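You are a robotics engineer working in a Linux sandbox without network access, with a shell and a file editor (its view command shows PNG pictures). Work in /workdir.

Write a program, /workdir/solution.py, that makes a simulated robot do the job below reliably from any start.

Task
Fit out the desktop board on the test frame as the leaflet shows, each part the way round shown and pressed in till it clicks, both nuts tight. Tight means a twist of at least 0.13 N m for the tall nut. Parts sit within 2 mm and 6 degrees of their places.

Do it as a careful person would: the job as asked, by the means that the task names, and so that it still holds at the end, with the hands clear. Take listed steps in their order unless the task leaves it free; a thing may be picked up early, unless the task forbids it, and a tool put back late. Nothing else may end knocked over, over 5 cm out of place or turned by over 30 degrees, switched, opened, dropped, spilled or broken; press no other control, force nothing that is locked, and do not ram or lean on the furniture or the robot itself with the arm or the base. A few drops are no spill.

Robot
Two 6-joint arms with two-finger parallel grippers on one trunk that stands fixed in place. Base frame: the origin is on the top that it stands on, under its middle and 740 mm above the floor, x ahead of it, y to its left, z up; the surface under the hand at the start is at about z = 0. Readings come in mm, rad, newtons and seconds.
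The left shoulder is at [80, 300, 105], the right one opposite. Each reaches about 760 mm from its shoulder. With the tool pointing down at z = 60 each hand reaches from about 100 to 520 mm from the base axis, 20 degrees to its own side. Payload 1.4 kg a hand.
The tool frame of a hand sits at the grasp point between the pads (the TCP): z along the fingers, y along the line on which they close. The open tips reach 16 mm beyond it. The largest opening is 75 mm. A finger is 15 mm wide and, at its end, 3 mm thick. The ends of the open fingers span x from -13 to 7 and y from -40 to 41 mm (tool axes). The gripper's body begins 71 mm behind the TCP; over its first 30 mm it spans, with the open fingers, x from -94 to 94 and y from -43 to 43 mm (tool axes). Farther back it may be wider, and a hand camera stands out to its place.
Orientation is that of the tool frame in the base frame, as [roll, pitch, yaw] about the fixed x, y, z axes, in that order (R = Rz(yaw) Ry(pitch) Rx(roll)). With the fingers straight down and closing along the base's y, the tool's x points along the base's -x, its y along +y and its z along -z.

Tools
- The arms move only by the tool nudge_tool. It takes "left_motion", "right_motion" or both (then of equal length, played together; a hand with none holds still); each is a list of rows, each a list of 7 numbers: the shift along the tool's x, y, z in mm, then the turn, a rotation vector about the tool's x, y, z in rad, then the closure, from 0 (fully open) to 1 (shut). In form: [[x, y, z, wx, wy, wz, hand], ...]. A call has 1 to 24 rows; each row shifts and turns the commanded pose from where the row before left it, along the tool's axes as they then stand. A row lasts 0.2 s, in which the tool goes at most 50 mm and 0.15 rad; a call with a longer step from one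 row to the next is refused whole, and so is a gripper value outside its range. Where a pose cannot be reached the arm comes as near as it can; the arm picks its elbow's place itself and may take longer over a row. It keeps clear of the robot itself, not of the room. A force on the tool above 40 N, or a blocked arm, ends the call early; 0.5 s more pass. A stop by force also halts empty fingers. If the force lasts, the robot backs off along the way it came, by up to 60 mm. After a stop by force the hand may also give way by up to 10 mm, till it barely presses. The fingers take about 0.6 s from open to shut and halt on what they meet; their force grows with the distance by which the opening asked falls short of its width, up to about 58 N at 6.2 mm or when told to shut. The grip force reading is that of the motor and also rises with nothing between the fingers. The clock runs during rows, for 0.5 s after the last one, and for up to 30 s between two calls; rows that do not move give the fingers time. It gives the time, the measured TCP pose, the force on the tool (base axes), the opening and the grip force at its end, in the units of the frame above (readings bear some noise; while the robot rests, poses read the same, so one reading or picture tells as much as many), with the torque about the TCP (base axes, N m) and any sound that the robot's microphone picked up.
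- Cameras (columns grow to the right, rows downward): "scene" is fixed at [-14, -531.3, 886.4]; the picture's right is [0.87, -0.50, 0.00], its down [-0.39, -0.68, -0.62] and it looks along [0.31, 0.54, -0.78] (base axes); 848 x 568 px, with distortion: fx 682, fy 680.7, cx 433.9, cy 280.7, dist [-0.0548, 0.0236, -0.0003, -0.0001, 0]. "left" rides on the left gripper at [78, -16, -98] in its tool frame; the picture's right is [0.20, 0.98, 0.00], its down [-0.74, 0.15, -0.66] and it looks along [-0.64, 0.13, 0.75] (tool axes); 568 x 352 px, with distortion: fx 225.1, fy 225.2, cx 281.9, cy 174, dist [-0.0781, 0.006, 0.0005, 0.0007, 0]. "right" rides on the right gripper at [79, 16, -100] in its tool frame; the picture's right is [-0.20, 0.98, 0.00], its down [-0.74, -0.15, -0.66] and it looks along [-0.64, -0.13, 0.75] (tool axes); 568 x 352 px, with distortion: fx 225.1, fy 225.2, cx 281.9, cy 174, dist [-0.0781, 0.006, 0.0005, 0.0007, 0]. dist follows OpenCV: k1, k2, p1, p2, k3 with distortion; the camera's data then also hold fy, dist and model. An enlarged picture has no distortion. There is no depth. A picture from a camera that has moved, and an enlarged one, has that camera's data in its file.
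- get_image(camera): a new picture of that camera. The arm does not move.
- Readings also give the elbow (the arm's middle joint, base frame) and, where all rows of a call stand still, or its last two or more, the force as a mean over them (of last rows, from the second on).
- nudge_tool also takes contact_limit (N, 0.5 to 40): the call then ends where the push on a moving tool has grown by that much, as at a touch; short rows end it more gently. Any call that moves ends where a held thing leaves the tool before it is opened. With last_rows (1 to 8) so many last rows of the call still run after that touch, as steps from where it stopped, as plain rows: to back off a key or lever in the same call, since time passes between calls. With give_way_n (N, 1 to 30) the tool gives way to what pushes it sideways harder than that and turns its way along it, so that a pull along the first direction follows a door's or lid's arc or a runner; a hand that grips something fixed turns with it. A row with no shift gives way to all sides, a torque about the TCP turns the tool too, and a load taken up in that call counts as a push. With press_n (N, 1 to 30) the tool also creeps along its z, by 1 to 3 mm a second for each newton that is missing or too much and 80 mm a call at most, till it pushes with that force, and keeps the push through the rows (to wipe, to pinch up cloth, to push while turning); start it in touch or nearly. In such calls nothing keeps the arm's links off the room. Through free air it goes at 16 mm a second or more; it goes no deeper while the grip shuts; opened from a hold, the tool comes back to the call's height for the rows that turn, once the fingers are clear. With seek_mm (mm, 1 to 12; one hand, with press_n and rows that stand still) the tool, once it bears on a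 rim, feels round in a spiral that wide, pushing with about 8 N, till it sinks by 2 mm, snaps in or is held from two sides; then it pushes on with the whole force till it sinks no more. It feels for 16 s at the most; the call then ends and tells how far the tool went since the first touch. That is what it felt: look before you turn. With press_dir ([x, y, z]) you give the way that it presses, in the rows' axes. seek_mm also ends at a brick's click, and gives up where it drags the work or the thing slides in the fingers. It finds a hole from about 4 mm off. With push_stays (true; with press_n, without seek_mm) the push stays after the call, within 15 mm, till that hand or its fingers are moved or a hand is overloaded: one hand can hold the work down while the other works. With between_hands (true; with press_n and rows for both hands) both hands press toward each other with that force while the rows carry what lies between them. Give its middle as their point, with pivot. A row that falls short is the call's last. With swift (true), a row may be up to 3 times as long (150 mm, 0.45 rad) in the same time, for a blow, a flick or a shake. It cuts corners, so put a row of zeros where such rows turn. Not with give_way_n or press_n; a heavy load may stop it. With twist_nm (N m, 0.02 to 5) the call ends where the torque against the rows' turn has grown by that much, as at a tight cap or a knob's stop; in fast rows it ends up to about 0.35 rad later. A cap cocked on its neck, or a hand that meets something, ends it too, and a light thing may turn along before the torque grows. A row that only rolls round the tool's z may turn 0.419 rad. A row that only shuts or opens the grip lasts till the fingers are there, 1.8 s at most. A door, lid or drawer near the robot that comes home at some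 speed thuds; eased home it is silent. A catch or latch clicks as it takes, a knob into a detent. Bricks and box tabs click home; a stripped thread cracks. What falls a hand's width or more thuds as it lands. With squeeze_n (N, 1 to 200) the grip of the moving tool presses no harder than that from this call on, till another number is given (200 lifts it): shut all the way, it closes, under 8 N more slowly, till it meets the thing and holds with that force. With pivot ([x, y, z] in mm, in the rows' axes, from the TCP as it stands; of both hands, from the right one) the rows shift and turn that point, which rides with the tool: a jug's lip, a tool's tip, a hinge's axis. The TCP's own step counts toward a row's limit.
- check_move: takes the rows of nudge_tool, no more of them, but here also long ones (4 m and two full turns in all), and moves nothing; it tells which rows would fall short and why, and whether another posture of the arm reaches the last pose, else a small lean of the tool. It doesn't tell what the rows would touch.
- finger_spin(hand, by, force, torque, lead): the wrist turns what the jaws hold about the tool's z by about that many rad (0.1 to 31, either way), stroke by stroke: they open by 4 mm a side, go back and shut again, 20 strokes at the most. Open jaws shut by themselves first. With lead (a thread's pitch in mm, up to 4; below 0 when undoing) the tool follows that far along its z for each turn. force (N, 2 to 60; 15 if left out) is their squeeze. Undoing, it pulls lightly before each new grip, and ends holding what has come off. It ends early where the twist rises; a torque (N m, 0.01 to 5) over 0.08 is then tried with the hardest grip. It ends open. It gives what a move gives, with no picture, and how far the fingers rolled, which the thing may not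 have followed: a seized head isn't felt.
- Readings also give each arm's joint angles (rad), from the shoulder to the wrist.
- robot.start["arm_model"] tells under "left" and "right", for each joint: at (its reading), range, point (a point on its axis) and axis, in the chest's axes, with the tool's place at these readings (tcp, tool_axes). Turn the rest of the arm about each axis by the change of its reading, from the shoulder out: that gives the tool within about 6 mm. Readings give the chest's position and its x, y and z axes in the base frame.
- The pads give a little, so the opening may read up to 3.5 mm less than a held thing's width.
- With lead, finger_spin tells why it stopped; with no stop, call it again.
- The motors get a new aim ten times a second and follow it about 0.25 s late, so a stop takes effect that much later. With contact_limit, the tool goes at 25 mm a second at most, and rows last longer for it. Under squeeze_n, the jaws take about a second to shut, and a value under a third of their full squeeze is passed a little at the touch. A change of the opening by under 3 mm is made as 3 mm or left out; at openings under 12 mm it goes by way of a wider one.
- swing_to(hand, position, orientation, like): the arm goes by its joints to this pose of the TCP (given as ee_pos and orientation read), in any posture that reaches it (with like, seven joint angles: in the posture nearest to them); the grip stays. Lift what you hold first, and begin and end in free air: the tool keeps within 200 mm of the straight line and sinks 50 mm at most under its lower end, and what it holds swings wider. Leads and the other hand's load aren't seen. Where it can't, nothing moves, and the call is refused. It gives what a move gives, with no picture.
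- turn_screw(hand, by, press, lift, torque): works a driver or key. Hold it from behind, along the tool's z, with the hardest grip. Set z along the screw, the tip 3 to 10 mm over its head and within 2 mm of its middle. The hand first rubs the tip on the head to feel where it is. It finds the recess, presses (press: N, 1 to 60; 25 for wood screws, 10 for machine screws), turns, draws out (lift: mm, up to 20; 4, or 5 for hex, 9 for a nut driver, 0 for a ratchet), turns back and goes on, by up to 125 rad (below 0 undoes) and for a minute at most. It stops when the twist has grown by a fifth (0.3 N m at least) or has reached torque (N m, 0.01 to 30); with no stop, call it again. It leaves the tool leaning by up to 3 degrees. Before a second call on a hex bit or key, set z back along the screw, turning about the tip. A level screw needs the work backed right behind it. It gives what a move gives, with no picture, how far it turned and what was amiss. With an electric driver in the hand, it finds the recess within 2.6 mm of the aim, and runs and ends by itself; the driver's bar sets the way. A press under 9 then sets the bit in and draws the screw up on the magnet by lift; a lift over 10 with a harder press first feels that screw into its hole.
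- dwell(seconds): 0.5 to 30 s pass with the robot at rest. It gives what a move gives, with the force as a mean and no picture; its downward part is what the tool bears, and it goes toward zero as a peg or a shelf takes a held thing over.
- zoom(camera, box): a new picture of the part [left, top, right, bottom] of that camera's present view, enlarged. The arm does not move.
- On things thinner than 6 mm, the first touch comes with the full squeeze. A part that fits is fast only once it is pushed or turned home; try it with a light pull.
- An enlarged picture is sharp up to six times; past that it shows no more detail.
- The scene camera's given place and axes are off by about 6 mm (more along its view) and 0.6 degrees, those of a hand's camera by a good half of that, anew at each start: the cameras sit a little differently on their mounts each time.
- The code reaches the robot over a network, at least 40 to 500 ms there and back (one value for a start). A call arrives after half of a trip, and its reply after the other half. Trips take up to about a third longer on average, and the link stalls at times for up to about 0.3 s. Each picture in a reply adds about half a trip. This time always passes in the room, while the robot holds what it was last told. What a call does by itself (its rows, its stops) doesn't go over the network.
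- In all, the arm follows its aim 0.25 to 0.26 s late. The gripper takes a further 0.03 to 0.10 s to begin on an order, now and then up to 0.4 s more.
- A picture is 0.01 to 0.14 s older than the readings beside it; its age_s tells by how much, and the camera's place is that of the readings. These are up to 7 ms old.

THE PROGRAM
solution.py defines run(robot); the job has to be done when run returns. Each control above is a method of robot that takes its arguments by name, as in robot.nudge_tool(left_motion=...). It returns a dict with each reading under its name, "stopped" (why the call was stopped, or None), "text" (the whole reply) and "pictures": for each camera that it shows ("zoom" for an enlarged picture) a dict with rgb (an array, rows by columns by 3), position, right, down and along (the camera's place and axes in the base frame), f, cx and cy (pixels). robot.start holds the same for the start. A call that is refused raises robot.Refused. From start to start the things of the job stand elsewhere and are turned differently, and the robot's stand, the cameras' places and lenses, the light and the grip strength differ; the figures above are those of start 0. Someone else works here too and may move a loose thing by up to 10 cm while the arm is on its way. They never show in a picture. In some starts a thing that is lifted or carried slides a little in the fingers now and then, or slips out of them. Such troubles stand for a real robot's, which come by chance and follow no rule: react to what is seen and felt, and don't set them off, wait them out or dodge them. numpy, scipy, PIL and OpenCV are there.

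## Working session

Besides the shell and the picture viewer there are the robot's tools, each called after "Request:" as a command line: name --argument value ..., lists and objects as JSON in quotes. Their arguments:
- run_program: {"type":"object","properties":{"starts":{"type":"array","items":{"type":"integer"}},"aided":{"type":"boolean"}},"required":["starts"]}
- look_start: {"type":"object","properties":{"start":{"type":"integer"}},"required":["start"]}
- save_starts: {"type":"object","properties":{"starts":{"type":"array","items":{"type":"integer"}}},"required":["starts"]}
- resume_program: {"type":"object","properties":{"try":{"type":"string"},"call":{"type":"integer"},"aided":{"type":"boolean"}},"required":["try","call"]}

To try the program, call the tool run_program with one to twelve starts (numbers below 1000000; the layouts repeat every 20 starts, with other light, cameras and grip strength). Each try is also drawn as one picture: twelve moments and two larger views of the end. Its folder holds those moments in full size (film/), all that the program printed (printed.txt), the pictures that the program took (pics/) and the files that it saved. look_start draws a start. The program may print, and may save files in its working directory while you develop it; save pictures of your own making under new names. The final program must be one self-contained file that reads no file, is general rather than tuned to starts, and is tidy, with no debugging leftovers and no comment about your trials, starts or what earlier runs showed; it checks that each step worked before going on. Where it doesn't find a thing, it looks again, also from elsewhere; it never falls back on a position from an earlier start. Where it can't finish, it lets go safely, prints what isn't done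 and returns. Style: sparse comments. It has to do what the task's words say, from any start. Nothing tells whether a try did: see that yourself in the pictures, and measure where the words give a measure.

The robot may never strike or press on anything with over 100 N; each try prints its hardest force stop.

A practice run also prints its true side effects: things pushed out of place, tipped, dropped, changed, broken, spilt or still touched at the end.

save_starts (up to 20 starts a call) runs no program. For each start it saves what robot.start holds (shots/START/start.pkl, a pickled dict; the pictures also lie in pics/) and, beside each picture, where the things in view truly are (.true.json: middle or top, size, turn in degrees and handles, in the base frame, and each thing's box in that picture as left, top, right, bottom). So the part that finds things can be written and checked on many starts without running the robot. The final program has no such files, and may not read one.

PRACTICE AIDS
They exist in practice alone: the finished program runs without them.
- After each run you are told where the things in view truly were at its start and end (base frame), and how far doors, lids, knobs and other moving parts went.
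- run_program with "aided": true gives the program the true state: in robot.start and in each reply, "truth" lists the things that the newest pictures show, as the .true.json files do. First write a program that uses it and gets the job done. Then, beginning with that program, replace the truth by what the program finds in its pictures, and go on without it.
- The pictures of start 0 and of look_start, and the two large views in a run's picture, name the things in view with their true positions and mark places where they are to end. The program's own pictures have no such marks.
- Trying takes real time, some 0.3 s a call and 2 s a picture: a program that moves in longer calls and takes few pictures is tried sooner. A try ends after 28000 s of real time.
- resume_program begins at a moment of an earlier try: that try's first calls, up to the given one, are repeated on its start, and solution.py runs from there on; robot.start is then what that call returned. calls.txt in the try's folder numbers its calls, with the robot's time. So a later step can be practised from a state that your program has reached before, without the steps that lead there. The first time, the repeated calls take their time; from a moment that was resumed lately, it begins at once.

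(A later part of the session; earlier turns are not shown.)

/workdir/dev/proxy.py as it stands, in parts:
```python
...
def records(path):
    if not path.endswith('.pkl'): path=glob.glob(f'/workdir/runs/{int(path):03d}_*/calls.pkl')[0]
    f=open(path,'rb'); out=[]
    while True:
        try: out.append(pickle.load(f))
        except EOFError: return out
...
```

```bash
cd /workdir; cat src/h_survey.py src/i_plan.py src/j_handle.py
```

```text
# ---------------------------------------------------------------- calibration and survey

# Targets on an arm's own side: x, y, distance, the way to the camera, and the wrist's roll.
BOARD_LOOKS = ((0, 10, 250, (-0.3, 0.3, 1), -1.3), (0, 0, 220, (-0.9, 0.2, 1), -0.2), (0, 10, 230, (0, 0.9, 1), 1.3))
AREA_LOOKS = ((-140, 80, 270, (0, 0, 1), 0.8), (30, 220, 260, (0, 0, 1), 0.8), (20, 390, 260, (0, 0, 1), 0.8),
              (-130, 410, 250, (0, 0.2, 1), 1.2), (-130, 240, 250, (0.1, 0, 1), -1.2), (-20, 300, 280, (0, 0, 1), -1.2))


class Surveyor(Rig):
    """Learns the arms' errors from pictures of the fingers and the board."""

    def look_down(self, arm, x, y, distance, way, roll):
        way, target = unit(np.array(way) * [1, -arm.side, 1]), np.array([[x, -arm.side * y, 10]])
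        self.travel(arm, self.viewpoint(arm, target, [distance, distance - 45],
                                        lambda ways, q: 8 * (1 - ways @ way) + 0.5 * abs(q[:, 5] - roll)))
        return target

    def fit_mount(self, arm):
        """Finds the camera's true place on the hand from the fingers' outlines."""
        spread, views, found = np.array([4, 4, 7, 0.006, 0.006, 0.006]), [], []
        for opening in 30, OPEN:
            self.jaws(arm, opening)
            views.append(self.snap(arm, [154, 110, 414, 271]))
        behind = (TABLE, pose(rx(PI), (0, 0, 200)))
        for depth in -1.3, 0, 1.3:
            x = np.array([0, 0, depth, 0, 0, 0])
            for blur in stages(4, 0.2):
                for view in views:
                    view.C = arm.stated_mount @ step(spread * x)
                edges = [Edges(view, [(view.own[0][0], HERE), behind], 4) for view in views]
                edges = [e.search(2.5 * blur * e.scale) for e in edges]
                x = solve(edges, lambda x: [inv(arm.stated_mount @ step(spread * x))] * len(edges), x, [blur] * 4)[0]
            mount = arm.stated_mount @ step(spread * x)
            found.append((share([e.match(inv(mount)) for e in edges]), depth, mount))
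        quality, _, mount = max(found)
        if quality > 0.6:
            arm.mount = mount
        return quality > 0.6

    def register(self, arm, view):
        """Fits a view to the fixtures and lets the arm learn from it."""
        start, doubt, found = view.C, arm.doubt(), []
        edges = Edges(view, [(FIXTURES, HERE)] + self.loose() + view.hidden_by())
        slid = edges.slide(22 * edges.scale)[::-1] * [1, -1] / view.f
        for turn in (0, 0), slid, (0.04, 0), (-0.04, 0), (0, 0.04), (0, -0.04):
            blur = float(np.sqrt(np.trace(doubt[:3, :3]) + 250 ** 2 * np.trace(doubt[3:, 3:])))
            view.C = start @ pose(rmat([*turn, 0]))
            found.append((*fit_camera(view, 3 * np.linalg.cholesky(doubt), min(0.7 * blur, 8), self.loose()), view.C))
            if found[-1][0] > 0.66:
                break
            doubt = doubt + np.diag(np.repeat([3, 0.01], 3) ** 2)
        quality, covariance, C = max(found, key=lambda f: f[0])
        if quality > 0.56:
            arm.learn(C, covariance)
        view.C = view.rough = C if quality > 0.56 else start
        return quality > 0.56

    def meet_board(self, arm):
        """The first sight of the board, and of the arm's own fingers."""
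        for way in (-0.25, 0.1, 1), (-0.2, 0.4, 1), (-0.6, 0.3, 1), (-0.3, -0.1, 1), (0, 0.7, 1):
            self.look_down(arm, 0, 0, 380, way, 0)
            view = self.snap(arm)
            green = view.rgb[greenness(view.rgb) > 0.1]
            if len(green) > 2000:
                arm.gain *= np.float32(np.array(MAT) / np.median(green, 0))
            if arm.mount is arm.stated_mount and not self.fit_mount(arm):
                continue
            view = self.snap(arm)
            mat = find_mat(view)
            arm.rough_base = inv(mat) @ arm.rough_base
            view.C = arm.tool @ arm.eye
            if norm(mat[:3, 3]) < 45 and self.register(arm, view):
                return
        raise Trouble("the board is not to be seen")

    def survey(self, arm, looks):
        views = []
        for look in looks:
            views.append(self.shoot(arm, self.look_down(arm, *look), 125))
            self.register(arm, views[-1])
        return views

    def calibrate(self):
        views = []
        self.park(self.right)
        for arm in self.arms:
            self.meet_board(arm)
            if not arm.other.sightings:
                arm.other.rough_base = arm.base
            views += self.survey(arm, BOARD_LOOKS + AREA_LOOKS)
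            self.park(arm)
        return views


# ---------------------------------------------------------------- planning grips

STANDOFF, LIFT, HANDOVER = 28.0, 30.0, 1.6


@lru_cache(maxsize=None)
def clears_part(arm, part, grip, slack):
    """Whether a hand that opens by slack touches the part with its pads only."""
    hand = hand_model(arm.side, round(grip.width + 1), slack=slack)
    return hand.distance(app(inv(grip.G), part.shape.cloud(2.5)), 1) > 0.1


def hands_apart(arm, grip, other):
    """The room between two hands on one part."""
    if grip.G[:3, 2] @ other.G[:3, 2] > 0.6:
        return -1.0
    M, rooms = inv(grip.G) @ other.G, []
    for side, a, b, T in (arm.side, grip, other, M), (-arm.side, other, grip, inv(M)):
        hand = hand_model(side, round(a.width), slack=12.0)
        rooms.append(hand.distance(app(T, hand_cloud(-side, b.width)), 8))
        if rooms[-1] < 1.5:
            break
    return min(rooms)


class Planner(Surveyor):
    """Chooses grips: one to pick a part up, one to fit it, and handovers between them."""

    def access(self, arm, part, T, grip, scene):
        """The cost of a grip on a part at T, and how wide to open for it."""
        tool = T @ grip.G
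        q = arm.joints(np.array([tool, tool @ shift(0, 0, -STANDOFF), shift(0, 0, LIFT) @ tool]))
        cost, best = grip.cost + np.mean(strain(q)), (np.inf, None)
        if np.isfinite(cost) and Posture(arm, q[0], grip.width).room(scene, 2) > 0.4:
            for slack, extra in (16.0, 0), (10.0, 0.15), (6.0, 0.5):
                opening = min(grip.width + slack, OPEN)
                if cost + extra < best[0] and clears_part(arm, part, grip.plain, slack):
                    room = Posture(arm, q[0], opening).room(scene, 4)
                    if room > 0.4:
                        best = min(best, (cost + extra + 0.5 / room - 0.125, opening))
        return best

    def options(self, arm, part, T, grips, fitting, most):
        """Costs of the grips that an arm can have on a part at T, the cheapest first."""
        if not grips:
            return []
        scene, tools = self.scene(part), T @ np.array([grip.G for grip in grips])
        lean = np.arccos(np.clip(-tools[:, 2, 2], -1, 1))
        penalty = np.where(lean < part.lean, 4 * lean ** 2, np.inf) if fitting else lean ** 2
        rough = np.nan_to_num(penalty + strain(arm.joints(tools)) + [grip.cost for grip in grips], nan=np.inf,
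                              posinf=np.inf)
        found = []
        for k in np.argsort(rough):
            if len(found) == most or rough[k] == np.inf:
                break
            cost = self.access(arm, part, T, grips[k], scene)[0]
            if cost < np.inf:
                found.append((cost + penalty[k], grips[k]))
        return sorted(found, key=lambda option: option[0])

    def meeting(self, arm, part, grip, other):
        """Where the part can pass from the arm's grip to the other arm's: the cost and the part's pose."""
        chance = np.random.default_rng(1)
        T = arm.base @ pose(Rotation.random(6000, chance).as_matrix(),
                            chance.uniform([140, -110, 130], [300, 110, 260], (6000, 3))) @ shift(-part.shape.centre)
        back = shift(0, 0, -STANDOFF - 10)
        q = [hand.joints(T @ g.G @ move) for move in (HERE, back) for hand, g in ((arm, grip), (arm.other, other))]
        cost = sum(map(strain, q)) / 2 + 0.1 * sum(np.sum((j[:, 4:] - [PI / 2, 0]) ** 2, 1) for j in q[:2])
        cost = np.nan_to_num(cost + (T[:, 2, 3] - 100) / 400, nan=np.inf, posinf=np.inf)
        scene = self.scene(part)
        for k in np.argsort(cost)[:60]:
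            if cost[k] < np.inf:
                a, b = Posture(arm, q[0][k], grip.width), Posture(arm.other, q[1][k], other.width + 16)
                if (min(a.cloud[:, 2].min(), b.cloud[:, 2].min()) > 45 and a.links_apart(b) > 5
                        and min(a.room(scene, 25), b.room(scene, 25)) >= 25):
                    return 0.5 * cost[k], T[k]
        return np.inf, None

    def plan(self, part):
        """The cheapest chain of (arm, grip) from where the part is to its seat."""
        ends, starts, best = {}, {}, (np.inf, None)
        for arm in self.arms:
            found = self.options(arm, part, part.above(part.drop), [grip for grip in part.grips if grip.fits], True, 48 // part.turns)
            ends[arm] = [(cost, grip.moved(S @ grip.G)) for cost, grip in found for S in part.twins]
            if part.holder is None:
                starts[arm] = self.options(arm, part, part.T, part.grips, False, 120)
                costs = {grip: cost - grip.cost for cost, grip in ends[arm]}
                direct = [(cost + costs[grip], grip) for cost, grip in self.options(arm, part, part.T, list(costs), False, 40)]
            else:
                starts[arm] = [(0.0, part.grip)] * (part.holder is arm)
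                direct = [(cost - 1, part.grip) for cost, _ in self.endings(part)] * (part.holder is arm)
            for cost, grip in direct:
                best = min(best, (cost, [(arm, grip)]), key=lambda plan: plan[0])

        @lru_cache(maxsize=None)
        def passing(arm, grip, other):
            room = hands_apart(arm, grip, other)
            return HANDOVER + 2 / room - 0.25 if room >= 1.5 else np.inf

        def consider(cost, links):
            nonlocal best
            for check in passing, lambda arm, a, b: self.meeting(arm, part, a, b)[0]:
                for (arm, a), (_, b) in zip(links, links[1:]):
                    if cost < best[0]:
                        cost += check(arm, a, b)
            if cost < best[0]:
                best = cost, links

        for arm in self.arms:
            pairs = [(a + b, first, last) for a, first in starts[arm] for b, last in ends[arm.other]]
            for cost, first, last in sorted(pairs, key=lambda pair: pair[0])[:2500]:
                if cost + HANDOVER + 0.25 < best[0]:
                    consider(cost, [(arm, first), (arm.other, last)])
        for arm in self.arms:
            if starts[arm] and ends[arm] and starts[arm][0][0] + ends[arm][0][0] + 2 * HANDOVER + 0.5 < best[0]:
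                middles = [part.grips[k] for k in self.chance.permutation(len(part.grips))[:400]]
                middles = [grip for grip in middles if clears_part(arm.other, part, grip, 10.0)]
                chains = [(a + middle.cost + b, first, middle, last) for a, first in starts[arm][:40:4]
                          for middle in middles for b, last in ends[arm][:24:3]]
                for cost, first, middle, last in sorted(chains, key=lambda chain: chain[0]):
                    if cost + 2 * HANDOVER + 0.8 < best[0]:
                        consider(cost, [(arm, first), (arm.other, middle), (arm, last)])
        self.cost = best[0]
        return best[1]

    def endings(self, part):
        """The ways to seat a part as it is held: their costs, and its grip as seen from the seat."""
        grips = [part.grip.moved(S @ part.grip.G) for S in part.twins if part.grip.fits]
        return self.options(part.holder, part, part.above(part.drop), grips, True, 24)


# ---------------------------------------------------------------- handling parts

def widen(spread, move, turn):
    return np.linalg.cholesky(spread @ spread.T + np.diag(np.repeat([move, turn], 3) ** 2))


class Handler(Planner):
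    """Picks parts up, passes them between the hands and brings them to their sockets, by sight."""

    def around(self, part):
        return [(TABLE, HERE)] + self.loose(part)

    def aim(self, arm, part, points, cost):
        """Takes the arm's camera to where it sees the points well."""
        near = max(140.0, 1.3 * norm(np.ptp(points, axis=0)))
        self.travel(arm, self.viewpoint(arm, points, near + np.array([0, 50, 110, 190]), cost, [part]))

    def close_views(self, part, T):
        """Two pictures of a lying part from different sides."""
        arm = self.left if app(inv(self.left.base), T[:3, 3])[1] > 0 else self.right
        self.park(arm.other)
        views, points, first = [], part.outline(T), np.zeros(3)
        for _ in range(2):
            self.aim(arm, part, points, lambda ways, q: 6 * (ways[:, 2] - 0.8) ** 2 + 3 * (ways @ first - 0.45) ** 2)
            views.append(self.shoot(arm, points, 18))
            first = unit(views[-1].C[:3, 3] - points.mean(0))
        return views

    def inspect(self, part):
        views = self.close_views(part, part.T)
        fits = [try_pose(part.shape, part.T @ pose(rz(roll)), views, self.around(part), 2.5, 0.3)
                for roll in part.rolls]
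        fit = max(fits, key=lambda fit: fit.quality)
        part.T, part.spread = fit.T, fit.spread
        return fit

    def sight(self, part, arms, points, spares, blur, anchor=True):
        """Fits a part and the cameras to new pictures, and corrects the arms' places by that."""
        holder, views = part.holder, []
        for arm in arms:
            views += [self.shoot(arm, P, spare, arm) for P, spare in zip(points, spares)]
        for view in views:
            view.doubt = np.diag(np.repeat([1.0, 0.005], 3))
        T = part.T if holder is None else holder.tool @ part.in_hand
        fit = Fit(part.shape, T, part.spread, views, self.around(part), blur, anchor, holder, 0.2)
        if fit.edges > 0.4:
            for arm, view in {view.arm: view for view in views}.items():
                arm.fix = view.C @ inv(view.rough) @ arm.fix
            part.T, part.spread = fit.T, widen(fit.spread, 0.1, 0.003)
            if holder:
                part.in_hand = inv(holder.tool) @ fit.T
                part.grip = part.grip.moved(inv(part.in_hand))
        return fit

    def close_on(self, arm, part, grip):
        """Takes an open hand from its standoff to the grip, by sight, and shuts it."""
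        for back in 12, 0:
            fit = self.sight(part, [arm] + [part.holder] * bool(part.holder), [part.outline()], [10], 2 if back else 1,
                             part.holder is None)
            if fit.edges < 0.4:
                raise Trouble(f"the {part.name} is not where it was")
            self.line(arm, part.T @ grip.G @ shift(0, 0, -back), 8, 1)
        self.jaws(arm, 0)
        if not -4 < arm.opening - grip.width < 2.5:
            raise Trouble(f"the {part.name} is not between the fingers")

    def take_up(self, arm, part, grip):
        if part.holder:
            part.holder.load = None
        pads = inv(arm.tool) @ part.T @ grip.G
        pads = turned(pads, swing(pads[:3, 1], EY), app(pads, 8 * EZ))
        pads[1, 3] = 0
        arm.load, part.holder, part.in_hand, part.grip = part, arm, pads @ inv(grip.G), grip
        part.spread = widen(part.spread, 1.0, 0.04)

    def check_hold(self, part):
        fit = self.sight(part, [part.holder], [part.outline(part.holder.tool @ part.in_hand)], [8], 2, False)
        if fit.edges < 0.4:
            raise Trouble(f"the {part.name} is not in the hand")

    def pick(self, part, arm, grip):
        opening = self.access(arm, part, part.T, grip, self.scene(part))[1]
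        self.park(arm.other)
        self.jaws(arm, opening)
        self.travel(arm, arm.joints(part.T @ grip.G @ shift(0, 0, -STANDOFF)))
        self.close_on(arm, part, grip)
        self.take_up(arm, part, grip)
        self.line(arm, shift(0, 0, LIFT) @ arm.tool, 6)
        self.check_hold(part)

    def hand_over(self, part, grip):
        giver, taker = part.holder, part.holder.other
        T = self.meeting(giver, part, part.grip, grip)[1]
        if T is None:
            raise Trouble(f"the hands find no place to pass the {part.name}")
        self.park(taker)
        self.travel(giver, giver.joints(T @ part.grip.G))
        part.T = giver.tool @ part.in_hand
        self.jaws(taker, min(grip.width + 12, OPEN))
        self.travel(taker, taker.joints(part.T @ grip.G @ shift(0, 0, -STANDOFF - 10)))
        self.close_on(taker, part, grip)
        self.jaws(giver, min(part.grip.width + 12, OPEN))
        self.take_up(taker, part, grip)
        self.line(giver, giver.tool @ shift(0, 0, -STANDOFF - 10), 10)
        self.check_hold(part)

    def foot(self, part):
        """Points around the part's foot, from its seat up to where it hovers."""
        P = part.shape.cloud(part.shape.radius / 3)
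        P = P[P[:, 2] < 9] * [1, 1, 0]
        return np.vstack([app(part.above(height), P) for height in (part.entry, part.entry + 10)])

    def steer(self, part, T, tries=4):
        """Brings a held part to T, watched by both cameras."""
        arm = part.holder
        for k in range(tries):
            wide = np.vstack([part.outline(arm.tool @ part.in_hand), self.foot(part)])
            fit = self.sight(part, self.arms, [wide, self.foot(part)], [30, 5], 1.2 if k else 2.5)
            miss = (part.outline() - part.outline(T)) * [1, 1, 0.5]
            if fit.edges < 0.4:
                raise Trouble(f"the {part.name} is not seen in the hand")
            if np.max(np.linalg.norm(miss, axis=1)) < 0.5:
                break
            self.line(arm, T @ part.grip.G, 3, 1)

    def hover(self, part):
        arm = part.holder
        grip = self.endings(part)[0][1]
        part.grip, part.in_hand = grip, inv(grip.G)
        part.spread = widen(np.zeros((6, 6)), 0.7, 0.02)
        self.park(arm.other)
        self.travel(arm, arm.joints(part.above(part.entry + 22) @ grip.G))
        self.line(arm, part.above(part.entry + 6) @ grip.G, 8)
        own = unit((arm.tool @ arm.eye)[:3, 3] - part.seat[:3, 3])
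        self.aim(arm.other, part, self.foot(part), lambda ways, q: 3 * (ways @ own) ** 2 + 3 * (ways[:, 2] - 0.45) ** 2)
        self.steer(part, part.above(part.entry + 4))

    def let_go(self, part):
        arm, T = part.holder, part.holder.tool @ part.in_hand
        self.jaws(arm, self.access(arm, part, part.above(part.drop), part.grip, self.scene(part))[1] or part.grip.width + 6)
        arm.load = part.holder = None
        part.T = T
        self.line(arm, arm.tool @ shift(0, 0, -STANDOFF), 8)
```

```bash
cd /workdir; cat dev/exp1.py dev/exp2.py dev/exp3.py dev/hooks.py dev/proxy.py dev/dbg.py dev/fv.py dev/build.py dev/fake.py dev/pl.py dev/det.py dev/ed.py dev/refit.py
```

```text
import sys; sys.path.insert(0,'/workdir/dev')
from hooks import *
import hooks
def setup(robot):
    robot=Log(robot); install(robot); r=Handler(robot); V=r.calibrate()
    rel=Relief(V,(-240,-460),(160,460)); P=rel.P; allowed=np.float32((abs(P[...,0])>100)|(abs(P[...,1])>118))
    r.things=[K() for K in KINDS]
    for k,p in enumerate(r.things): p.seat=shift(p.seats[sum(type(o) is type(p) for o in r.things[:k])])
    for p in sorted(r.things,key=lambda p:-np.prod(p.shape.high-p.shape.low)):
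        f=search(p,rel,r.around(p),allowed)[0]; p.T,p.spread=f.T,f.spread
    log('found',[len(a.sightings) for a in r.arms]); return r
def bring(r,p):
    r.inspect(p); pl=r.plan(p); r.pick(p,*pl[0])
    while len(pl:=r.plan(p))>1: r.hand_over(p,pl[1][1])
    r.hover(p)
def look(r,p,blur=1.5):
    p.spread=widen(p.spread,.5,.02); return r.sight(p,r.arms,[p.outline(p.holder.tool@p.in_hand if p.holder else None),r.foot(p)],[30,5],blur)
def still(r,arm,n,**k): return r.call('nudge_tool',**{arm.name+'_motion':[[0]*6+[arm.closure]]*n},**k)
def text(rep):
    t=' | '.join(l for l in rep['text'].split('\n') if not l.startswith(('left','right','chest','t:','stops so','stopped in')))
    if t: log('TEXT',t)
def go(robot,names):
    r=setup(robot)
    for p in r.things:
        if not any(n in p.name for n in names): continue
        try:
            bring(r,p); arm=p.holder
            r.steer(p,p.above(p.entry+1.5),3)
            text(r.line(arm,p.above(max(p.drop,1))@p.grip.G,2,1,contact_limit=10)); look(r,p)
            d=[float(x) for x in arm.tool[:3,:3].T@-EZ]
            if isinstance(p,Nut):
                text(still(r,arm,3,press_n=4,press_dir=d)); look(r,p)
                for k in range(4):
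                    rep=r.call('finger_spin',hand=arm.name,by=20,torque=.2,lead=.7); text(rep); arm.closure=1-arm.opening/OPEN; look(r,p)
            elif not p.drop:
                for n in (8,16,30):
                    text(still(r,arm,6,press_n=n,press_dir=d)); look(r,p)
            r.let_go(p); look(r,p); r.park(arm.other)
        except Exception as e:
            log('FAIL',traceback.format_exc()[-700:])
            for a in r.arms:
                if a.load: return
def calib(robot,N=45):
    r=setup(robot); ch=np.random.default_rng(5); out=[]
    for arm in r.arms:
        for k in range(N):
            try:
                a=ch.uniform(0,2*PI); e=ch.uniform(.4,1.5); way=np.array([np.cos(a)*np.cos(e),np.sin(a)*np.cos(e),np.sin(e)]); roll=ch.uniform(-1.8,1.8)
                t=np.array([[ch.uniform(-60,60),ch.uniform(-80,80),5]]); q0=arm.q
                r.travel(arm,r.viewpoint(arm,t,[ch.choice([130,160,200,260])],lambda ways,q:8*(1-ways@way)+.5*abs(q[:,5]-roll)))
                v=r.shoot(arm,t,90); C0=v.C; ok=r.register(arm,v); log(arm.name,k,ok,f1(tw(inv(C0)@v.C)))
                if ok: out.append(dict(side=arm.side,q0=q0,S=arm.sightings[-1],n=v.n))
            except Trouble as e: log(e)
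        r.park(arm)
    pickle.dump((out,[dict(side=a.side,S=a.sightings,stated=a.stated_mount,mount=a.mount) for a in r.arms]),open('calib.pkl','wb'))
def poke_pose(r,arm,P,pref=None):
    T=np.array([shift(P)@pose(rmat([a,b,0])@rz(w)@ry(PI))@shift(-1,0,-TIP) for a in np.arange(-.5,.51,.1) for b in np.arange(-.5,.51,.1) for w in np.arange(12)*PI/6])
    q=arm.joints(T); c=np.nan_to_num(strain(q)+4*np.sum((T[:,:3,2]-(-EZ if pref is None else pref))**2,1)+.1*abs(q[:,5]),nan=np.inf); o=r.posture(arm.other)
    for k in np.argsort(c)[:400]:
        P=Posture(arm,q[k],0)
        if P.apart(o,10)>8: log('poke',arm.name,f1(T[k][:3,2],2),f1(T[k][:3,0],1),c[k]); return T[k]
def down(arm): return [float(x) for x in arm.tool[:3,:3].T@-EZ]
import sys,os; sys.path.insert(0,'/workdir/dev')
from trk import *
def run(robot):
    n=int(os.getcwd().split('start')[-1]); ch=np.random.default_rng(n)
    robot=Log(robot); C=rd(robot.start,'left'); out=[]
    def go(Ts,tag,**k):
        nonlocal C
        P=[C]+list(Ts); rows=[[*map(float,twist(inv(A)@B)),0.] for A,B in zip(P,P[1:])]; C=P[-1]
        rep=robot.nudge_tool(left_motion=rows,**k); out.append((tag,C,rd(rep,'left'),np.delete(rep['left_joint angles'],2)))
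    G=[pose(ry(PI),(340,60,110)),pose(rx(-.26)@ry(PI)@rz(0),(306,-118,110)),pose(ry(PI),(340,60,110))][n]; S=C
    go([blend(S,G,k/12) for k in range(1,13)],'arrive')
    if n==2:
        for k in range(400):
            go([shift(ch.normal(0,1,3)*ch.choice([0,.3,1,2]))@blend(C,G,.15)],'rand')
    else:
      for trial in range(10):
        for tag in 'plain slow6 slow16 dith.5 dith1 dith1x16 circle down'.split():
            O=shift(ch.normal(0,3,3))@G; T=shift(ch.normal(0,2,3))@G; q=inverse(-1,T); go([O],'off')
            if tag=='plain': P=[T]
            elif tag[:4]=='slow': m=int(tag[4:]); P=[blend(O,T,k/m) for k in range(1,m+1)]
            elif tag[:4]=='dith':
                amp,m={'dith.5':(.5,8),'dith1':(1,8),'dith1x16':(1,16)}[tag]
                P=[chain(-1,q+np.radians(amp)*(-1)**(k//(m//8))*(1-k/(m-1))*np.array([.5,.5,-.7,1,1,1]))[-1] for k in range(m)]
            elif tag=='circle': P=[shift(3*(1-k/15)*np.array([np.cos(k*PI/3),np.sin(k*PI/3),0]))@T for k in range(16)]
            else: go([shift(0,0,12)@T],'off'); P=[shift(0,0,z)@T for z in np.linspace(10.5,0,8)]
            go(P,tag)
    pickle.dump(out,open('out.pkl','wb'))
from exp1 import *
import exp1
def run(robot):
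    exp1.Log=lambda r:Hybrid(r,'/workdir/runs/011_start1/calls.pkl',126)
    r=setup(robot); p=[t for t in r.things if 'memory' in t.name][0]
    bring(r,p); arm=p.holder; r.steer(p,p.above(p.entry+1.5),3)
    r.line(arm,p.above(1)@p.grip.G,2,1,contact_limit=10); look(r,p)
    d=[float(x) for x in arm.tool[:3,:3].T@-EZ]
    for n in (8,16): still(r,arm,6,press_n=n,press_dir=d); look(r,p)
    log('LIVE')
    r.line(arm,shift(0,0,5)@arm.tool,3,1); arm.fix=HERE; look(r,p,3)
    r.let_go(p); look(r,p); r.park(arm)
    def lk(a): p.spread=widen(p.spread,1.5,.02); r.sight(p,[a],[p.outline()],[30],2.5)
    def touch(a,y,pref=None):
        r.jaws(a,0); T=poke_pose(r,a,p.T[:3,3]+[0,y,32],pref); r.travel(a,a.joints(shift(0,0,20)@T)); lk(a); r.line(a,shift(0,0,8)@T,4); lk(a); r.line(a,T,3); 
    a=r.right
    for y in (-50,50,-50):
        touch(a,y); text(still(r,a,14,press_n=30,press_dir=down(a))); r.line(a,shift(0,0,30)@a.tool,5); lk(a)
    if p.T[2,3]>4:
        touch(a,-40,unit([0,.4,-1])); touch(r.left,40,unit([0,-.4,-1]))
        text(still(r,a,14,press_n=30,press_dir=down(a),push_stays=True)); b=r.left; text(still(r,b,14,press_n=30,press_dir=down(b)))
        for h in(a,b): r.line(h,shift(0,0,30)@h.tool,5)
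        lk(a)
from dbg import *
import os,traceback,builtins
LOG=None; ROBOT=None; NPIC=[0]
def log(*a):
    print(f'[{ROBOT.n} {ROBOT.t:.0f}s]',*a,file=LOG,flush=True)
def f1(v,n=1): return '('+' '.join(f'{x:.{n}f}' for x in v)+')'
def crop(v,shape,T,scene,text=None,size=(426,264),which=(0,1)):
    w=copy.copy(v); s=size[0]/v.size[0]
    w.rgb=cv2.resize(v.rgb,size,interpolation=cv2.INTER_AREA); w.f=v.f*s; w.c=(v.c+.5)*s-.5; w.size=np.array(size,float)
    return draw(w,[(shape,T),(FIXTURES,HERE)]+scene+v.hidden_by(),1,which,text)
def keep(fit,part):
    V=[dict(n=v.n,C=v.C,rough=v.rough,gain=v.arm.gain,stand=v.arm.name if v.stand is v.arm else v.n,side=v.arm.side,own=(v.op,v.own[0][1]),other=(v.op2,v.others[0][1])) for v in fit.views]
    names={id(t.shape):type(t).__name__ for t in RIG.things}
    pickle.dump(dict(n=ROBOT.n,part=type(part).__name__,T=fit.T,views=V,scene=[(names[id(s)],T) for s,T in fit.scene if id(s) in names],held=part.holder and part.holder.name,e=fit.edges,a=fit.anchored),FITS); FITS.flush()
def save_fit(fit,tag):
    os.makedirs('fits',exist_ok=True)
    mont([crop(v,fit.shape,fit.T,fit.scene,f'{tag} e{fit.edges:.2f} a{fit.anchored:.2f}' if k==0 else None) for k,v in enumerate(fit.views)],f'fits/{ROBOT.n:04d}_{tag}.jpg',len(fit.views),1,['']*9)
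def install(robot,pics=True):
    global LOG,ROBOT,FITS
    FITS=open('fits.pkl','wb')
    def snap(v,dt,self,arm,*a,**k):
        global RIG
        RIG=self; v.n=ROBOT.n; v.op=arm.opening; v.op2=arm.other.opening
    wrap(Rig,'snap',snap)
    ROBOT=robot; LOG=open('log.txt','w')
    def sight(fit,dt,self,part,arms,*a,**k):
        s=f'  sight e{fit.edges:.2f} a{fit.anchored:.2f} c{fit.colours:.2f}'
        if part.seat is not None and gap(fit.T,part.seat)[0]<40: s+=' seat'+f1(tw(inv(part.seat)@fit.T))
        if part.holder: s+=' tip'+f1(app(part.grip.G,[-1,0,TIP]))+' z'+f1(part.grip.G[:3,2],2)
        for arm in arms: s+=f' {arm.name[0]}fix'+f1(arm.tool[:3,3]-(inv(arm.fix)@arm.tool)[:3,3])
        log(s,f'{dt:.1f}s')
        keep(fit,part)
        if pics: save_fit(fit,part.name[:4])
    wrap(Handler,'sight',sight)
    def insp(fit,dt,self,part):
        log(f'inspect {part.name} e{fit.edges:.2f} c{fit.colours:.2f} at',f1(fit.T[:3,3]),'z',f1(fit.T[:3,2],2),f'{dt:.1f}s')
        keep(fit,part)
        if pics: save_fit(fit,'i'+part.name[:4])
    wrap(Handler,'inspect',insp)
    def gs(g): return 'tip'+f1(app(g.G,[-1,0,TIP]),0)+' z'+f1(g.G[:3,2],1)+f' w{g.width}'
    wrap(Planner,'plan',lambda pl,dt,self,part:log('plan',part.name,f'{self.cost:.1f}',pl and [a.name[0]+' '+gs(g) for a,g in pl],f'{dt:.1f}s'))
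    def call(rep,dt,self,control,**k):
        if control in('zoom','get_image'): return
        h='left' if 'left_motion' in k or k.get('hand')=='left' else 'right'; arm=getattr(self,h)
        opts={a:b for a,b in k.items() if 'motion' not in a and a not in('press_dir','pivot')}; rows=k.get(h+'_motion')
        extra={a:b for a,b in rep.items() if not a.startswith(('left','right','chest')) and a not in('t','text','pictures','stopped','truth') and not a.startswith('stop')}
        grip=rows and not np.any(np.array(rows)[:,:6])
        if opts or rep['stopped'] or extra or grip: log(f'  {h[0]} {control[:6]} {len(rows or [])} {opts} tip',f1(app(arm.tool,[0,0,TIP])),'F',f1(arm.force,0),f'open {arm.opening:.1f}',(rep['stopped'] or '')[:75],extra or '')
    wrap(Rig,'call',call)
import pickle,cv2,numpy as np,time,glob,copy
class Log:
    """wraps robot, logs every call"""
    def __init__(s,r):
        s.r=r; s.start=r.start; s.Refused=r.Refused; s.f=open('calls.pkl','wb'); s.n=0; s.t=0; s.put(('start',{},r.start))
    def put(s,rec):
        rep=dict(rec[2])
        if rep.get('pictures'): rep['pictures']={k:{**p,'rgb':cv2.imencode('.png',p['rgb'])[1]} for k,p in rep['pictures'].items()}
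        pickle.dump((rec[0],rec[1],rep),s.f); s.f.flush()
    def __getattr__(s,name):
        def f(**k):
            try: rep=getattr(s.r,name)(**k)
            except s.Refused as e: s.put((name,k,{'refused':str(e)})); raise
            s.n+=1; s.t=rep.get('t',s.t); s.put((name,k,rep)); return rep
        return f
def records(path):
    if not path.endswith('.pkl'): path=glob.glob(f'/workdir/runs/{int(path):03d}_*/calls.pkl')[0]
    f=open(path,'rb'); out=[]
    while True:
        try: out.append(pickle.load(f))
        except EOFError: return out
def dec(rep):
    rep=dict(rep)
    if rep.get('pictures'): rep['pictures']={k:{**p,'rgb':cv2.imdecode(p['rgb'],1)} for k,p in rep['pictures'].items()}
    return rep
class End(BaseException): pass
class Replay:
    class Refused(Exception): pass
    def __init__(s,run,upto=None):
        s.R=records(str(run))[:upto]; s.start=dec(s.R[0][2]); s.n=0; s.t=0
    def __getattr__(s,name):
        def f(**k):
            s.n+=1
            if s.n>=len(s.R): raise End('log ends')
            n,a,rep=s.R[s.n]
            if n!=name: raise End(f'diverged at {s.n}: {name} vs {n}')
            if 'refused' in rep: raise s.Refused(rep['refused'])
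            s.t=rep.get('t',s.t); return dec(rep)
        return f
class Hybrid:
    """replays a log up to a call, then goes live"""
    def __init__(s,robot,path,upto):
        s.old=Replay(path); s.live=Log(robot); s.upto=upto; s.start=s.old.start; s.Refused=robot.Refused; s.old.Refused=robot.Refused
    n=property(lambda s:s.old.n+s.live.n); t=property(lambda s:s.live.t or s.old.t)
    def __getattr__(s,name): return getattr(s.old if s.old.n<s.upto else s.live,name)
import sys,time; sys.path.insert(0,'/workdir/dev')
import sol
from sol import *
from proxy import *
from mont import mont
np.set_printoptions(precision=2,suppress=True,linewidth=170)
def draw(view,scene,scale=1,which=None,text=None):
    im=cv2.resize(np.ascontiguousarray((np.clip(view.rgb[...,::-1],0,1)*255).astype(np.uint8)),None,fx=scale,fy=scale,interpolation=cv2.INTER_CUBIC)
    for k in (range(len(scene)) if which is None else which):
        e=Edges(view,[scene[k]]+scene[:k]+scene[k+1:],spacing=4/scale,most=4000)
        for u in e.uv: cv2.circle(im,tuple(np.round(((u+.5)*scale-.5)).astype(int)),0,(255,0,255) if k%2==0 else (0,255,255),-1)
    if text: cv2.putText(im,text,(3,im.shape[0]-6),0,.5,(0,0,0),3); cv2.putText(im,text,(3,im.shape[0]-6),0,.5,(0,255,255),1)
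    return im
def tw(T): v=twist(T); return np.r_[v[:3],np.degrees(v[3:])]
def wrap(owner,name,after):
    f=getattr(owner,name)
    def g(*a,**k):
        t=time.process_time(); r=f(*a,**k); after(r,time.process_time()-t,*a,**k); return r
    setattr(owner,name,g)
def plot(panels,W=1300,H=170,out='/tmp/a.png'):
    """panels: list of list of (x,y,line)"""
    ims=[]; cols=[(200,60,0),(0,100,240),(0,160,0),(160,0,160)]
    for P in panels:
        im=np.full((H,W,3),255,np.uint8); X=np.concatenate([p[0] for p in P]); Y=np.concatenate([p[1] for p in P])
        for (x,y,line),c in zip(P,cols):
            uv=np.int32(np.c_[50+(np.array(x)-X.min())/np.ptp(X)*(W-60),H-8-(np.array(y)-Y.min())/max(np.ptp(Y),1e-9)*(H-16)])
            if line: cv2.polylines(im,[uv],False,c,1,cv2.LINE_AA)
            for u in uv: cv2.circle(im,tuple(map(int,u)),2,c,-1)
        for v,y in((Y.max(),14),(Y.min(),H-4)): cv2.putText(im,f'{v:.2f}',(0,y),0,.4,(0,0,0))
        im[-1]=0; ims.append(im)
    cv2.imwrite(out,np.vstack(ims))
import sys,glob; sys.path.insert(0,'/workdir/dev')
from mont import *
import os
if os.path.exists('/tmp/a.png'): os.remove('/tmp/a.png')
d=glob.glob(f'/workdir/runs/{sys.argv[1]}*')[0]; tiles=[]
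for n in sys.argv[3:]:
    n,*k=n.split(':')
    for f in sorted(glob.glob(f'{d}/fits/{int(n):04d}_*')):
        im=cv2.imread(f); T=[im[:,x:x+426] for x in range(0,im.shape[1],426)]
        tiles+=[(t,f'{n}:{i}') for i,t in enumerate(T) if not k or str(i) in k[0]]
mont([t for t,_ in tiles],'/tmp/a.png',int(sys.argv[2]),1,[l for _,l in tiles])
import glob,sys
def source(upto='z'):
    return ''.join(open(f).read() for f in sorted(glob.glob('/workdir/src/[a-z]_*.py')) if f.split('/')[-1][0]<=upto)
if __name__=='__main__':
    s=source(); open('/workdir/dev/sol.py','w').write(s)
    if len(sys.argv)>1 and sys.argv[1]=='final': open('/workdir/solution.py','w').write(s)
import sys; sys.path.insert(0,'/workdir/dev')
from dbg import *
class Fake:
    class Refused(Exception): pass
    def __init__(s,n): s.start=pickle.load(open(f'/workdir/shots/{n}/start.pkl','rb')); s.st=dict(s.start); s.t=0
    def nudge_tool(s,**k):
        for h,sd in(('left',-1),('right',1)):
            if h+'_motion' in k:
                T=pose(Rotation.from_euler('xyz',s.st[h+'_orientation']).as_matrix(),s.st[h+'_ee_pos'])
                for r in k[h+'_motion']:
                    assert norm(r[:3])<=50 and norm(r[3:6])<=.15,r
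                    T=T@step(np.array(r[:6])); s.t+=.2
                s.t+=.8; s.st[h+'_opening']=75*(1-r[6]); s.st[h+'_ee_pos']=T[:3,3]; s.st[h+'_orientation']=Rotation.from_matrix(T[:3,:3]).as_euler('xyz'); s.st[h+'_joint angles']=np.insert(inverse(sd,T),2,0)
        return dict(s.st)
if __name__=='__main__':
  f=Fake(1); r=Surveyor(f); r.park(r.right); print(r.right.reading[:3,3])
  for a in r.arms:
    r.look_down(a,0,0,400,(-.25,.1,1),0); print(a.q,(a.tool@a.eye)[:3,3],a.tool[:3,3])
    for b in r.arms: b.rough_base=shift(-355,100,TABLE_Z)
    for l in BOARD_LOOKS+AREA_LOOKS:
        t=time.time(); r.look_down(a,*l); print(l,a.q,(a.tool@a.eye)[:3,3].round(),a.tool[:3,3].round(),round(f.t),round(time.time()-t,2))
    r.park(a)
import sys; sys.path.insert(0,'/workdir/dev')
from det import *
def gs(g): 
    p=app(g.G,[-1,0,TIP]); return f"tip{np.round(p).astype(int)} z{np.round(g.G[:3,2],1)} w{g.width}".replace('  ',' ').replace('[ ','[').replace(' 0. ',' 0 ')
def world(n):
    V,L,R=survey(n); r=Planner.__new__(Planner); r.left,r.right=r.arms=L,R; r.chance=np.random.default_rng(0)
    r.things=[K() for K in KINDS]
    for p,T in zip(r.things,pickle.load(open(f'/workdir/dev/det/{n}.pkl','rb'))): p.T=T
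    for k,p in enumerate(r.things): p.seat=shift(p.seats[sum(type(o) is type(p) for o in r.things[:k])])
    return r
if __name__=='__main__':
  for n in sys.argv[1:]:
    r=world(int(n)); out=[]; t0=time.time()
    for p in r.things:
        t=time.time(); pl=r.plan(p)
        if len(sys.argv)==2: print(p.name,f'{r.cost:.2f} {time.time()-t:.1f}s',pl and [a.name[0]+' '+gs(g) for a,g in pl])
        out.append(f"{p.name[:3]} "+(''.join(a.name[0] for a,g in pl)+f"{r.cost:.1f}/{np.degrees(angle(pl[-1][1].G[:3,2],-EZ)):.0f}" if pl else 'NONE'))
        p.T=p.seat
    print(n,f'{time.time()-t0:.0f}s',' '.join(out),flush=True)
import sys,glob,json; sys.path.insert(0,'/workdir/dev')
from dbg import *
def survey(n):
    f=sorted(glob.glob(f'/workdir/runs/*_start{n}/survey.pkl'))[-1]
    V,L,R=pickle.load(open(f,'rb'))
    for v in V: v.rgb=v.rgb.astype(np.float32)
    return V,L,R
def truth(n):
    T={}
    for f in glob.glob(f'/workdir/shots/{n}/pics/*.true.json'):
        for th in json.load(open(f))['things']: T[th['name'],tuple(th['centre'])]=th
    B=[np.array(c)+[70,315,0] for (m,c) in T if 'boot' in m] or [np.array(c)+[95,-175,0] for (m,c) in T if 'processor' in m]; B=B[0]; B[2]=29.5
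    return [(m,np.array(c)-B,th) for (m,c),th in T.items()]
KEY={'processor':'processor','cooler':'finned','nut':'nut','fan':'fan','memory stick':'memory','power module':'power','boot stick':'boot','beeper':'beeper','graphics card':'graphics','test card':'test card'}
def detect(n,verbose=True):
    V,L,R=survey(n); TR=truth(n); t=time.time()
    rel=Relief(V,(-240,-460),(160,460)); P=rel.P
    allowed=np.float32((abs(P[...,0])>100)|(abs(P[...,1])>118))
    parts=[K() for K in KINDS]; scene=[(TABLE,HERE)]; out=[]
    for p in sorted(parts,key=lambda p:-np.prod(p.shape.high-p.shape.low)):
        F=search(p,rel,scene,allowed); f=F[0]; p.T=f.T; p.fit=f; scene=scene+[(p.shape,p.T)]
        c=app(f.T,p.shape.centre); tr=[(norm(c-x),th) for m,x,th in TR if KEY[p.name] in m]
        d,th=min(tr,key=lambda a:a[0]) if tr else (-1,{'tilt':-1})
        tilt=np.degrees(angle(f.T[:3,2],EZ))
        other=[g for g in F if gap(g.T@shift(p.shape.centre),f.T@shift(p.shape.centre))[0]>12]
        bad=d>7 or abs(tilt-th['tilt'])>12
        if bad or verbose or p.name in('nut','beeper'): out.append(f"{p.name[:4]}{'!' if bad else ''} {f.quality:.2f}/{other[0].quality if other else 0:.2f}"+(f"(d{d:.0f} t{tilt:.0f}/{th['tilt']} e{f.edges:.2f} c{f.colours:.2f})" if bad or verbose else ''))
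    print(n,f'{time.time()-t:.0f}s',' '.join(out),flush=True)
    pickle.dump([p.T for p in parts],open(f'/workdir/dev/det/{n}.pkl','wb'))
    return parts,V,rel
if __name__=='__main__':
    for n in sys.argv[1:]: detect(int(n),len(sys.argv)<3)
def sub(f,a,b,n=1):
    f='/workdir/'+f; s=open(f).read(); assert s.count(a)==n,(f,a,s.count(a)); open(f,'w').write(s.replace(a,b))
"""refit(builder, kind, runs): bundle-fit a parametric part model to logged fits"""
import sys; sys.path.insert(0,'/workdir/dev')
from hooks import *
import cad
from cad import P
SHAPES={K.__name__:K().shape for K in KINDS}
def fits(d):
    f=open(d+'/fits.pkl','rb'); out=[]
    while True:
        try: out.append(pickle.load(f))
        except EOFError: return out
def views_of(rec,R):
    out=[]
    for w in rec['views']:
        v=View(list(dec(R[w['n']][2])['pictures'].values())[0],w['rough'],w['gain']); v.C=w['C']; v.stand=w['stand']; v.n=w['n']
        v.own=[(hand_model(w['side'],round(2*w['own'][0])/2,True),w['own'][1])]; v.others=[(hand_model(-w['side'],round(w['other'][0])),w['other'][1])]; out.append(v)
    return out
def load(runs,kind,keep=lambda r:True):
    out=[]
    for run in runs:
        for d in sorted(glob.glob(f'/workdir/runs/{run}*')):
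            if not os.path.exists(d+'/fits.pkl'): continue
            F=[r for r in fits(d) if r['part']==kind and keep(r)]
            if F:
                R=records(d+'/calls.pkl')
                for r in F: r['V']=views_of(r,R); r['S']=[(TABLE,HERE)]+[(SHAPES[k],T) for k,T in r['scene']]; r['dir']=d; out.append(r)
    return out
def refit(builder,recs,blurs=(1,.8,.6,.5,.4,.3,.3,.25,.25,.2,.2),fixed=(),show=8,sig=1.0,size=(380,235)):
    bodies={};cams={};pairs=[]
    for i,r in enumerate(recs):
        bodies[i]=[builder,r['T'],[1.5,1.5,1.5,.05,.05,.05],r['T']]
        for v in r['V']:
            cams[i,v.stand]=[v.C,v.C,(.7,.003)]; pairs.append((v,(i,v.stand),i,[(FIXTURES,HERE)]+r['S']+v.hidden_by()))
    cad.bundle(bodies,cams,pairs,blurs,par_sig=sig,fixed=fixed)
    sh=Shape(builder())
    if show: mont([crop(v,sh,bodies[b][1],occ[1:],size=size,which=(0,)) for v,c,b,occ in pairs[::len(pairs)//show or 1][:show]],'/tmp/a.png',4 if size[0]<400 else 2,1)
    return bodies
```

```bash
cd /workdir; cut -c1-210 runs/014_start1/log.txt | tail -22; echo; cut -c1-210 runs/016_start1/log.txt | tail -24; python3 - <<'E'
import sys; sys.path.insert(0,'dev')
from proxy import *
R=records('runs/016_start1/calls.pkl')
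for n,k,r in R:
    if 'press_n' in k: print(r['text'][:900]); print([x for x in r if not x.startswith(('left','right'))]); break
E
```

```text
[80 136s]   sight e0.80 a0.85 c0.65 seat(-0.5 -0.7 21.9 0.1 -1.3 -0.1) tip(1.0 -2.9 15.4) z(0.01 -0.26 -0.97) lfix(-1.8 -0.5 0.5) rfix(0.4 -1.0 0.1) 0.7s
[85 138s]   sight e0.78 a0.85 c0.64 seat(1.2 -0.1 21.5 0.0 -0.7 0.2) tip(1.0 -2.9 15.4) z(0.01 -0.26 -0.97) lfix(-1.2 -0.6 0.5) rfix(0.4 -1.1 0.0) 0.7s
[90 141s]   sight e0.79 a0.85 c0.66 seat(1.1 0.1 19.7 0.1 -0.1 0.4) tip(1.0 -2.9 15.4) z(0.01 -0.26 -0.97) lfix(-1.4 -0.8 0.3) rfix(0.5 -1.1 0.1) 0.7s
[95 143s]   sight e0.80 a0.84 c0.65 seat(-1.0 1.7 16.1 0.6 0.6 0.0) tip(0.9 -2.9 15.4) z(0.01 -0.26 -0.97) lfix(-1.3 -0.2 -0.6) rfix(0.6 -1.1 -0.2) 0.6s
[100 146s]   sight e0.81 a0.85 c0.66 seat(0.1 -0.0 20.9 -0.4 0.1 -0.2) tip(1.0 -3.0 15.4) z(0.01 -0.26 -0.97) lfix(-0.8 -0.4 0.0) rfix(0.5 -1.1 -0.0) 0.8s
[105 149s]   sight e0.80 a0.85 c0.65 seat(-0.6 1.3 16.1 0.0 0.3 -0.2) tip(0.9 -3.0 15.4) z(0.01 -0.26 -0.97) lfix(0.2 0.3 -0.3) rfix(0.5 -1.1 -0.1) 0.6s
[110 151s]   sight e0.79 a0.85 c0.65 seat(1.2 -1.8 22.0 -0.8 -0.1 -0.1) tip(1.0 -2.9 15.4) z(0.01 -0.26 -0.97) lfix(-0.4 -0.1 0.8) rfix(0.4 -1.1 -0.0) 0.7s
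[112 156s]   l nudge_ 9 {'contact_limit': 10} tip (-46.3 -26.1 27.3) F (-5 10 -5) open 5.8 stopped in row 6 (left hand): the force on the tool changed by as much as was asked; the commanded pose now lies on the
[116 156s]   sight e0.81 a0.83 c0.66 seat(0.2 0.1 9.9 0.1 0.2 0.2) tip(1.0 -3.0 15.5) z(0.01 -0.26 -0.97) lfix(-0.9 -0.7 0.4) rfix(0.7 -1.0 -0.2) 0.6s
[117 159s]   l nudge_ 6 {'press_n': 8, 'press_dir': [0.25386585016784896, -0.008551269653416042, 0.9672016368624891]} tip (-46.9 -26.2 23.1) F (3 -5 7) open 5.8  
[121 159s]   sight e0.79 a0.81 c0.63 seat(0.2 0.1 7.2 -0.1 -0.2 0.2) tip(1.0 -3.0 15.4) z(0.01 -0.26 -0.97) lfix(-0.4 -0.8 1.3) rfix(0.6 -1.1 0.0) 0.6s
[122 162s]   l nudge_ 6 {'press_n': 16, 'press_dir': [0.25386585016784896, -0.008551269653416042, 0.9672016368624891]} tip (-47.1 -26.4 20.1) F (0 -0 13) open 5.8  
[126 162s]   sight e0.75 a0.81 c0.64 seat(0.2 0.1 5.4 -0.7 -0.2 0.2) tip(1.0 -3.0 15.5) z(0.01 -0.26 -0.97) lfix(0.1 -0.5 2.9) rfix(0.6 -1.1 0.1) 0.7s
[126 162s] LIVE
[127 198s]   l nudge_ 20 {'press_n': 30, 'press_dir': [0.25386585016784896, -0.008551269653416042, 0.9672016368624891]} tip (-48.2 -24.9 12.7) F (-2 3 28) open 6.0  
[127 198s] TEXT left joints allow a turn about the tool's z of: [1.571, -2.618]
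[131 198s]   sight e0.76 a0.82 c0.64 seat(0.3 -0.0 5.4 -0.5 -1.1 0.3) tip(0.9 -3.2 15.4) z(0.01 -0.28 -0.96) lfix(1.3 -2.0 12.1) rfix(0.6 -0.5 -0.0) 1.0s
[132 202s]   l nudge_ 8 {} tip (-45.4 -28.2 31.1) F (-4 7 12) open 6.0 stopped in row 6 (left hand): the force on the tool passed its limit at 41 N (the readings are from after the stop); the commanded pose is 
[132 202s] TEXT left joints allow a turn about the tool's z of: [1.571, -2.618] | stops so far: 1, the hardest at 41 N | stopped in row 6 (left hand): the force on the tool passed its limit at 41 N (the reading
[136 202s]   sight e0.76 a0.81 c0.65 seat(0.3 0.0 5.4 -0.5 -1.3 0.2) tip(1.0 -3.4 15.3) z(0.01 -0.29 -0.96) lfix(0.2 -0.4 3.0) rfix(0.5 -0.4 -0.1) 1.0s
[137 205s]   l nudge_ 3 {} tip (-46.5 -26.5 22.0) F (-4 6 12) open 5.8  {'stops so far': '1, the hardest at 41 N'}
[141 205s]   sight e0.75 a0.81 c0.65 seat(0.2 0.1 5.5 -0.5 -1.3 0.2) tip(1.0 -3.5 15.0) z(0.02 -0.29 -0.96) lfix(0.1 -0.4 2.8) rfix(0.5 -0.5 0.3) 1.0s

[126 162s]   sight e0.75 a0.81 c0.64 seat(0.2 0.1 5.4 -0.7 -0.2 0.2) tip(1.0 -3.0 15.5) z(0.01 -0.26 -0.97) lfix(0.1 -0.5 2.9) rfix(0.6 -1.1 0.1) 0.7s
[126 162s] LIVE
[131 194s]   sight e0.75 a0.81 c0.65 seat(0.2 0.1 5.4 -0.6 -0.1 0.2) tip(1.0 -3.0 15.4) z(0.01 -0.26 -0.97) lfix(-0.0 -0.2 2.2) rfix(0.4 -0.7 0.0) 0.9s
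[132 197s]   l nudge_ 1 {} tip (-46.5 -25.6 18.7) F (-2 4 2) open 22.8  
[137 199s]   sight e0.75 a0.81 c0.64 seat(0.2 0.1 5.3 -0.5 0.1 0.3) lfix(-1.7 -0.7 0.0) rfix(0.4 -0.8 0.1) 0.8s
[139 206s]   r nudge_ 1 {} tip (-122.7 -108.1 132.3) F (-0 -0 -0) open 0.0  
[139 206s] poke right (0.00 0.00 -1.00) (-0.9 -0.5 -0.0) 0.00600975006072346
[141 208s]   sight e0.74 a0.89 c0.74 seat(-1.3 -0.4 5.3 -1.1 2.6 -0.2) rfix(0.1 0.3 -0.6) 0.2s
[143 210s]   sight e0.72 a0.88 c0.75 seat(-1.0 -0.4 5.5 -1.1 1.8 -0.3) rfix(-0.4 0.5 -0.5) 0.2s
[145 215s]   r nudge_ 14 {'press_n': 30} tip (-49.0 -75.6 27.9) F (2 2 26) open 0.0  
[147 217s]   sight e0.79 a0.84 c0.78 seat(-0.5 0.1 2.6 1.7 -0.7 -0.1) rfix(-0.3 0.3 -0.7) 0.2s
[148 218s]   r nudge_ 1 {} tip (-42.9 -73.7 46.2) F (-2 -0 -2) open 0.0  
[148 218s] poke right (0.00 0.00 -1.00) (-0.9 -0.5 -0.0) 0.017730085865349725
[150 220s]   sight e0.89 a0.78 c0.74 seat(-0.6 0.2 2.3 1.6 0.0 -0.0) rfix(-0.0 0.3 -0.3) 0.2s
[152 222s]   sight e0.89 a0.78 c0.76 seat(-0.9 0.2 2.5 1.8 0.5 0.1) rfix(-0.6 0.3 -0.4) 0.2s
[154 227s]   r nudge_ 14 {'press_n': 30} tip (-48.0 24.6 26.4) F (2 2 27) open 0.0  {'heard': 'snap'}
[154 227s] TEXT heard: snap
[156 229s]   sight e0.91 a0.79 c0.73 seat(-0.4 0.1 0.5 0.3 -2.0 0.2) rfix(0.0 0.2 -0.5) 0.2s
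[157 230s]   r nudge_ 1 {} tip (-44.2 28.4 43.5) F (-3 -3 -1) open 0.0  
[157 230s] poke right (0.00 0.00 -1.00) (-0.9 -0.5 -0.0) 0.006132335786786389
[159 232s]   sight e0.84 a0.85 c0.78 seat(-0.1 0.1 0.7 0.1 -2.8 0.0) rfix(0.0 -0.4 -0.7) 0.2s
[161 234s]   sight e0.83 a0.84 c0.79 seat(-0.0 0.2 0.5 0.2 -2.9 -0.0) rfix(-0.4 0.3 -0.8) 0.2s
[163 239s]   r nudge_ 14 {'press_n': 30} tip (-45.6 -75.5 27.1) F (3 2 27) open 0.0  
[165 241s]   sight e0.83 a0.88 c0.79 seat(-0.0 0.2 0.5 0.2 -2.9 -0.0) rfix(-0.0 0.4 -1.1) 0.2s
t: 215.0
left_ee_pos: [334.6, 433.4, 254.4]
left_orientation: [3.14, 0.4, -2.7]
left_force: [1.8, 0.6, 1.9]
left_mean force: [1.87, 1.06, 1.47]
left_ft_torque: [0.02, -0.03, -0.04]
left_opening: 22.8
left_gripper_force: 0.1
left_joint angles: [-0.452, 0.047, 0.0, 1.25, 1.445, 1.567, -0.01]
left_elbow: [89.1, 313.8, 369.0]
right_ee_pos: [306.5, -171.3, 74.9]
right_orientation: [-3.131, 0.033, -2.586]
right_force: [2.9, 1.2, 30.3]
right_mean force: [1.98, 1.57, 25.72]
right_ft_torque: [0.04, 0.01, 0.01]
right_opening: 0.0
right_gripper_force: 41.9
right_joint angles: [0.496, 0.175, 0.0, 1.829, 1.103, 1.58, -0.059]
right_elbow: [117.9, -269.0, 364.9]
right joints allow a turn about the tool's z of: [2.269, -2.094]
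chest position: [-0.0, -0.2, 105.0]
chest axes: [[1.0, 0.0, 0.0003], [0.0, 1.0, -0.0002], [-0.0003, 0.0002, 1.0]]
['stopped', 'text', 't', 'chest position', 'chest axes', 'pictures']
```

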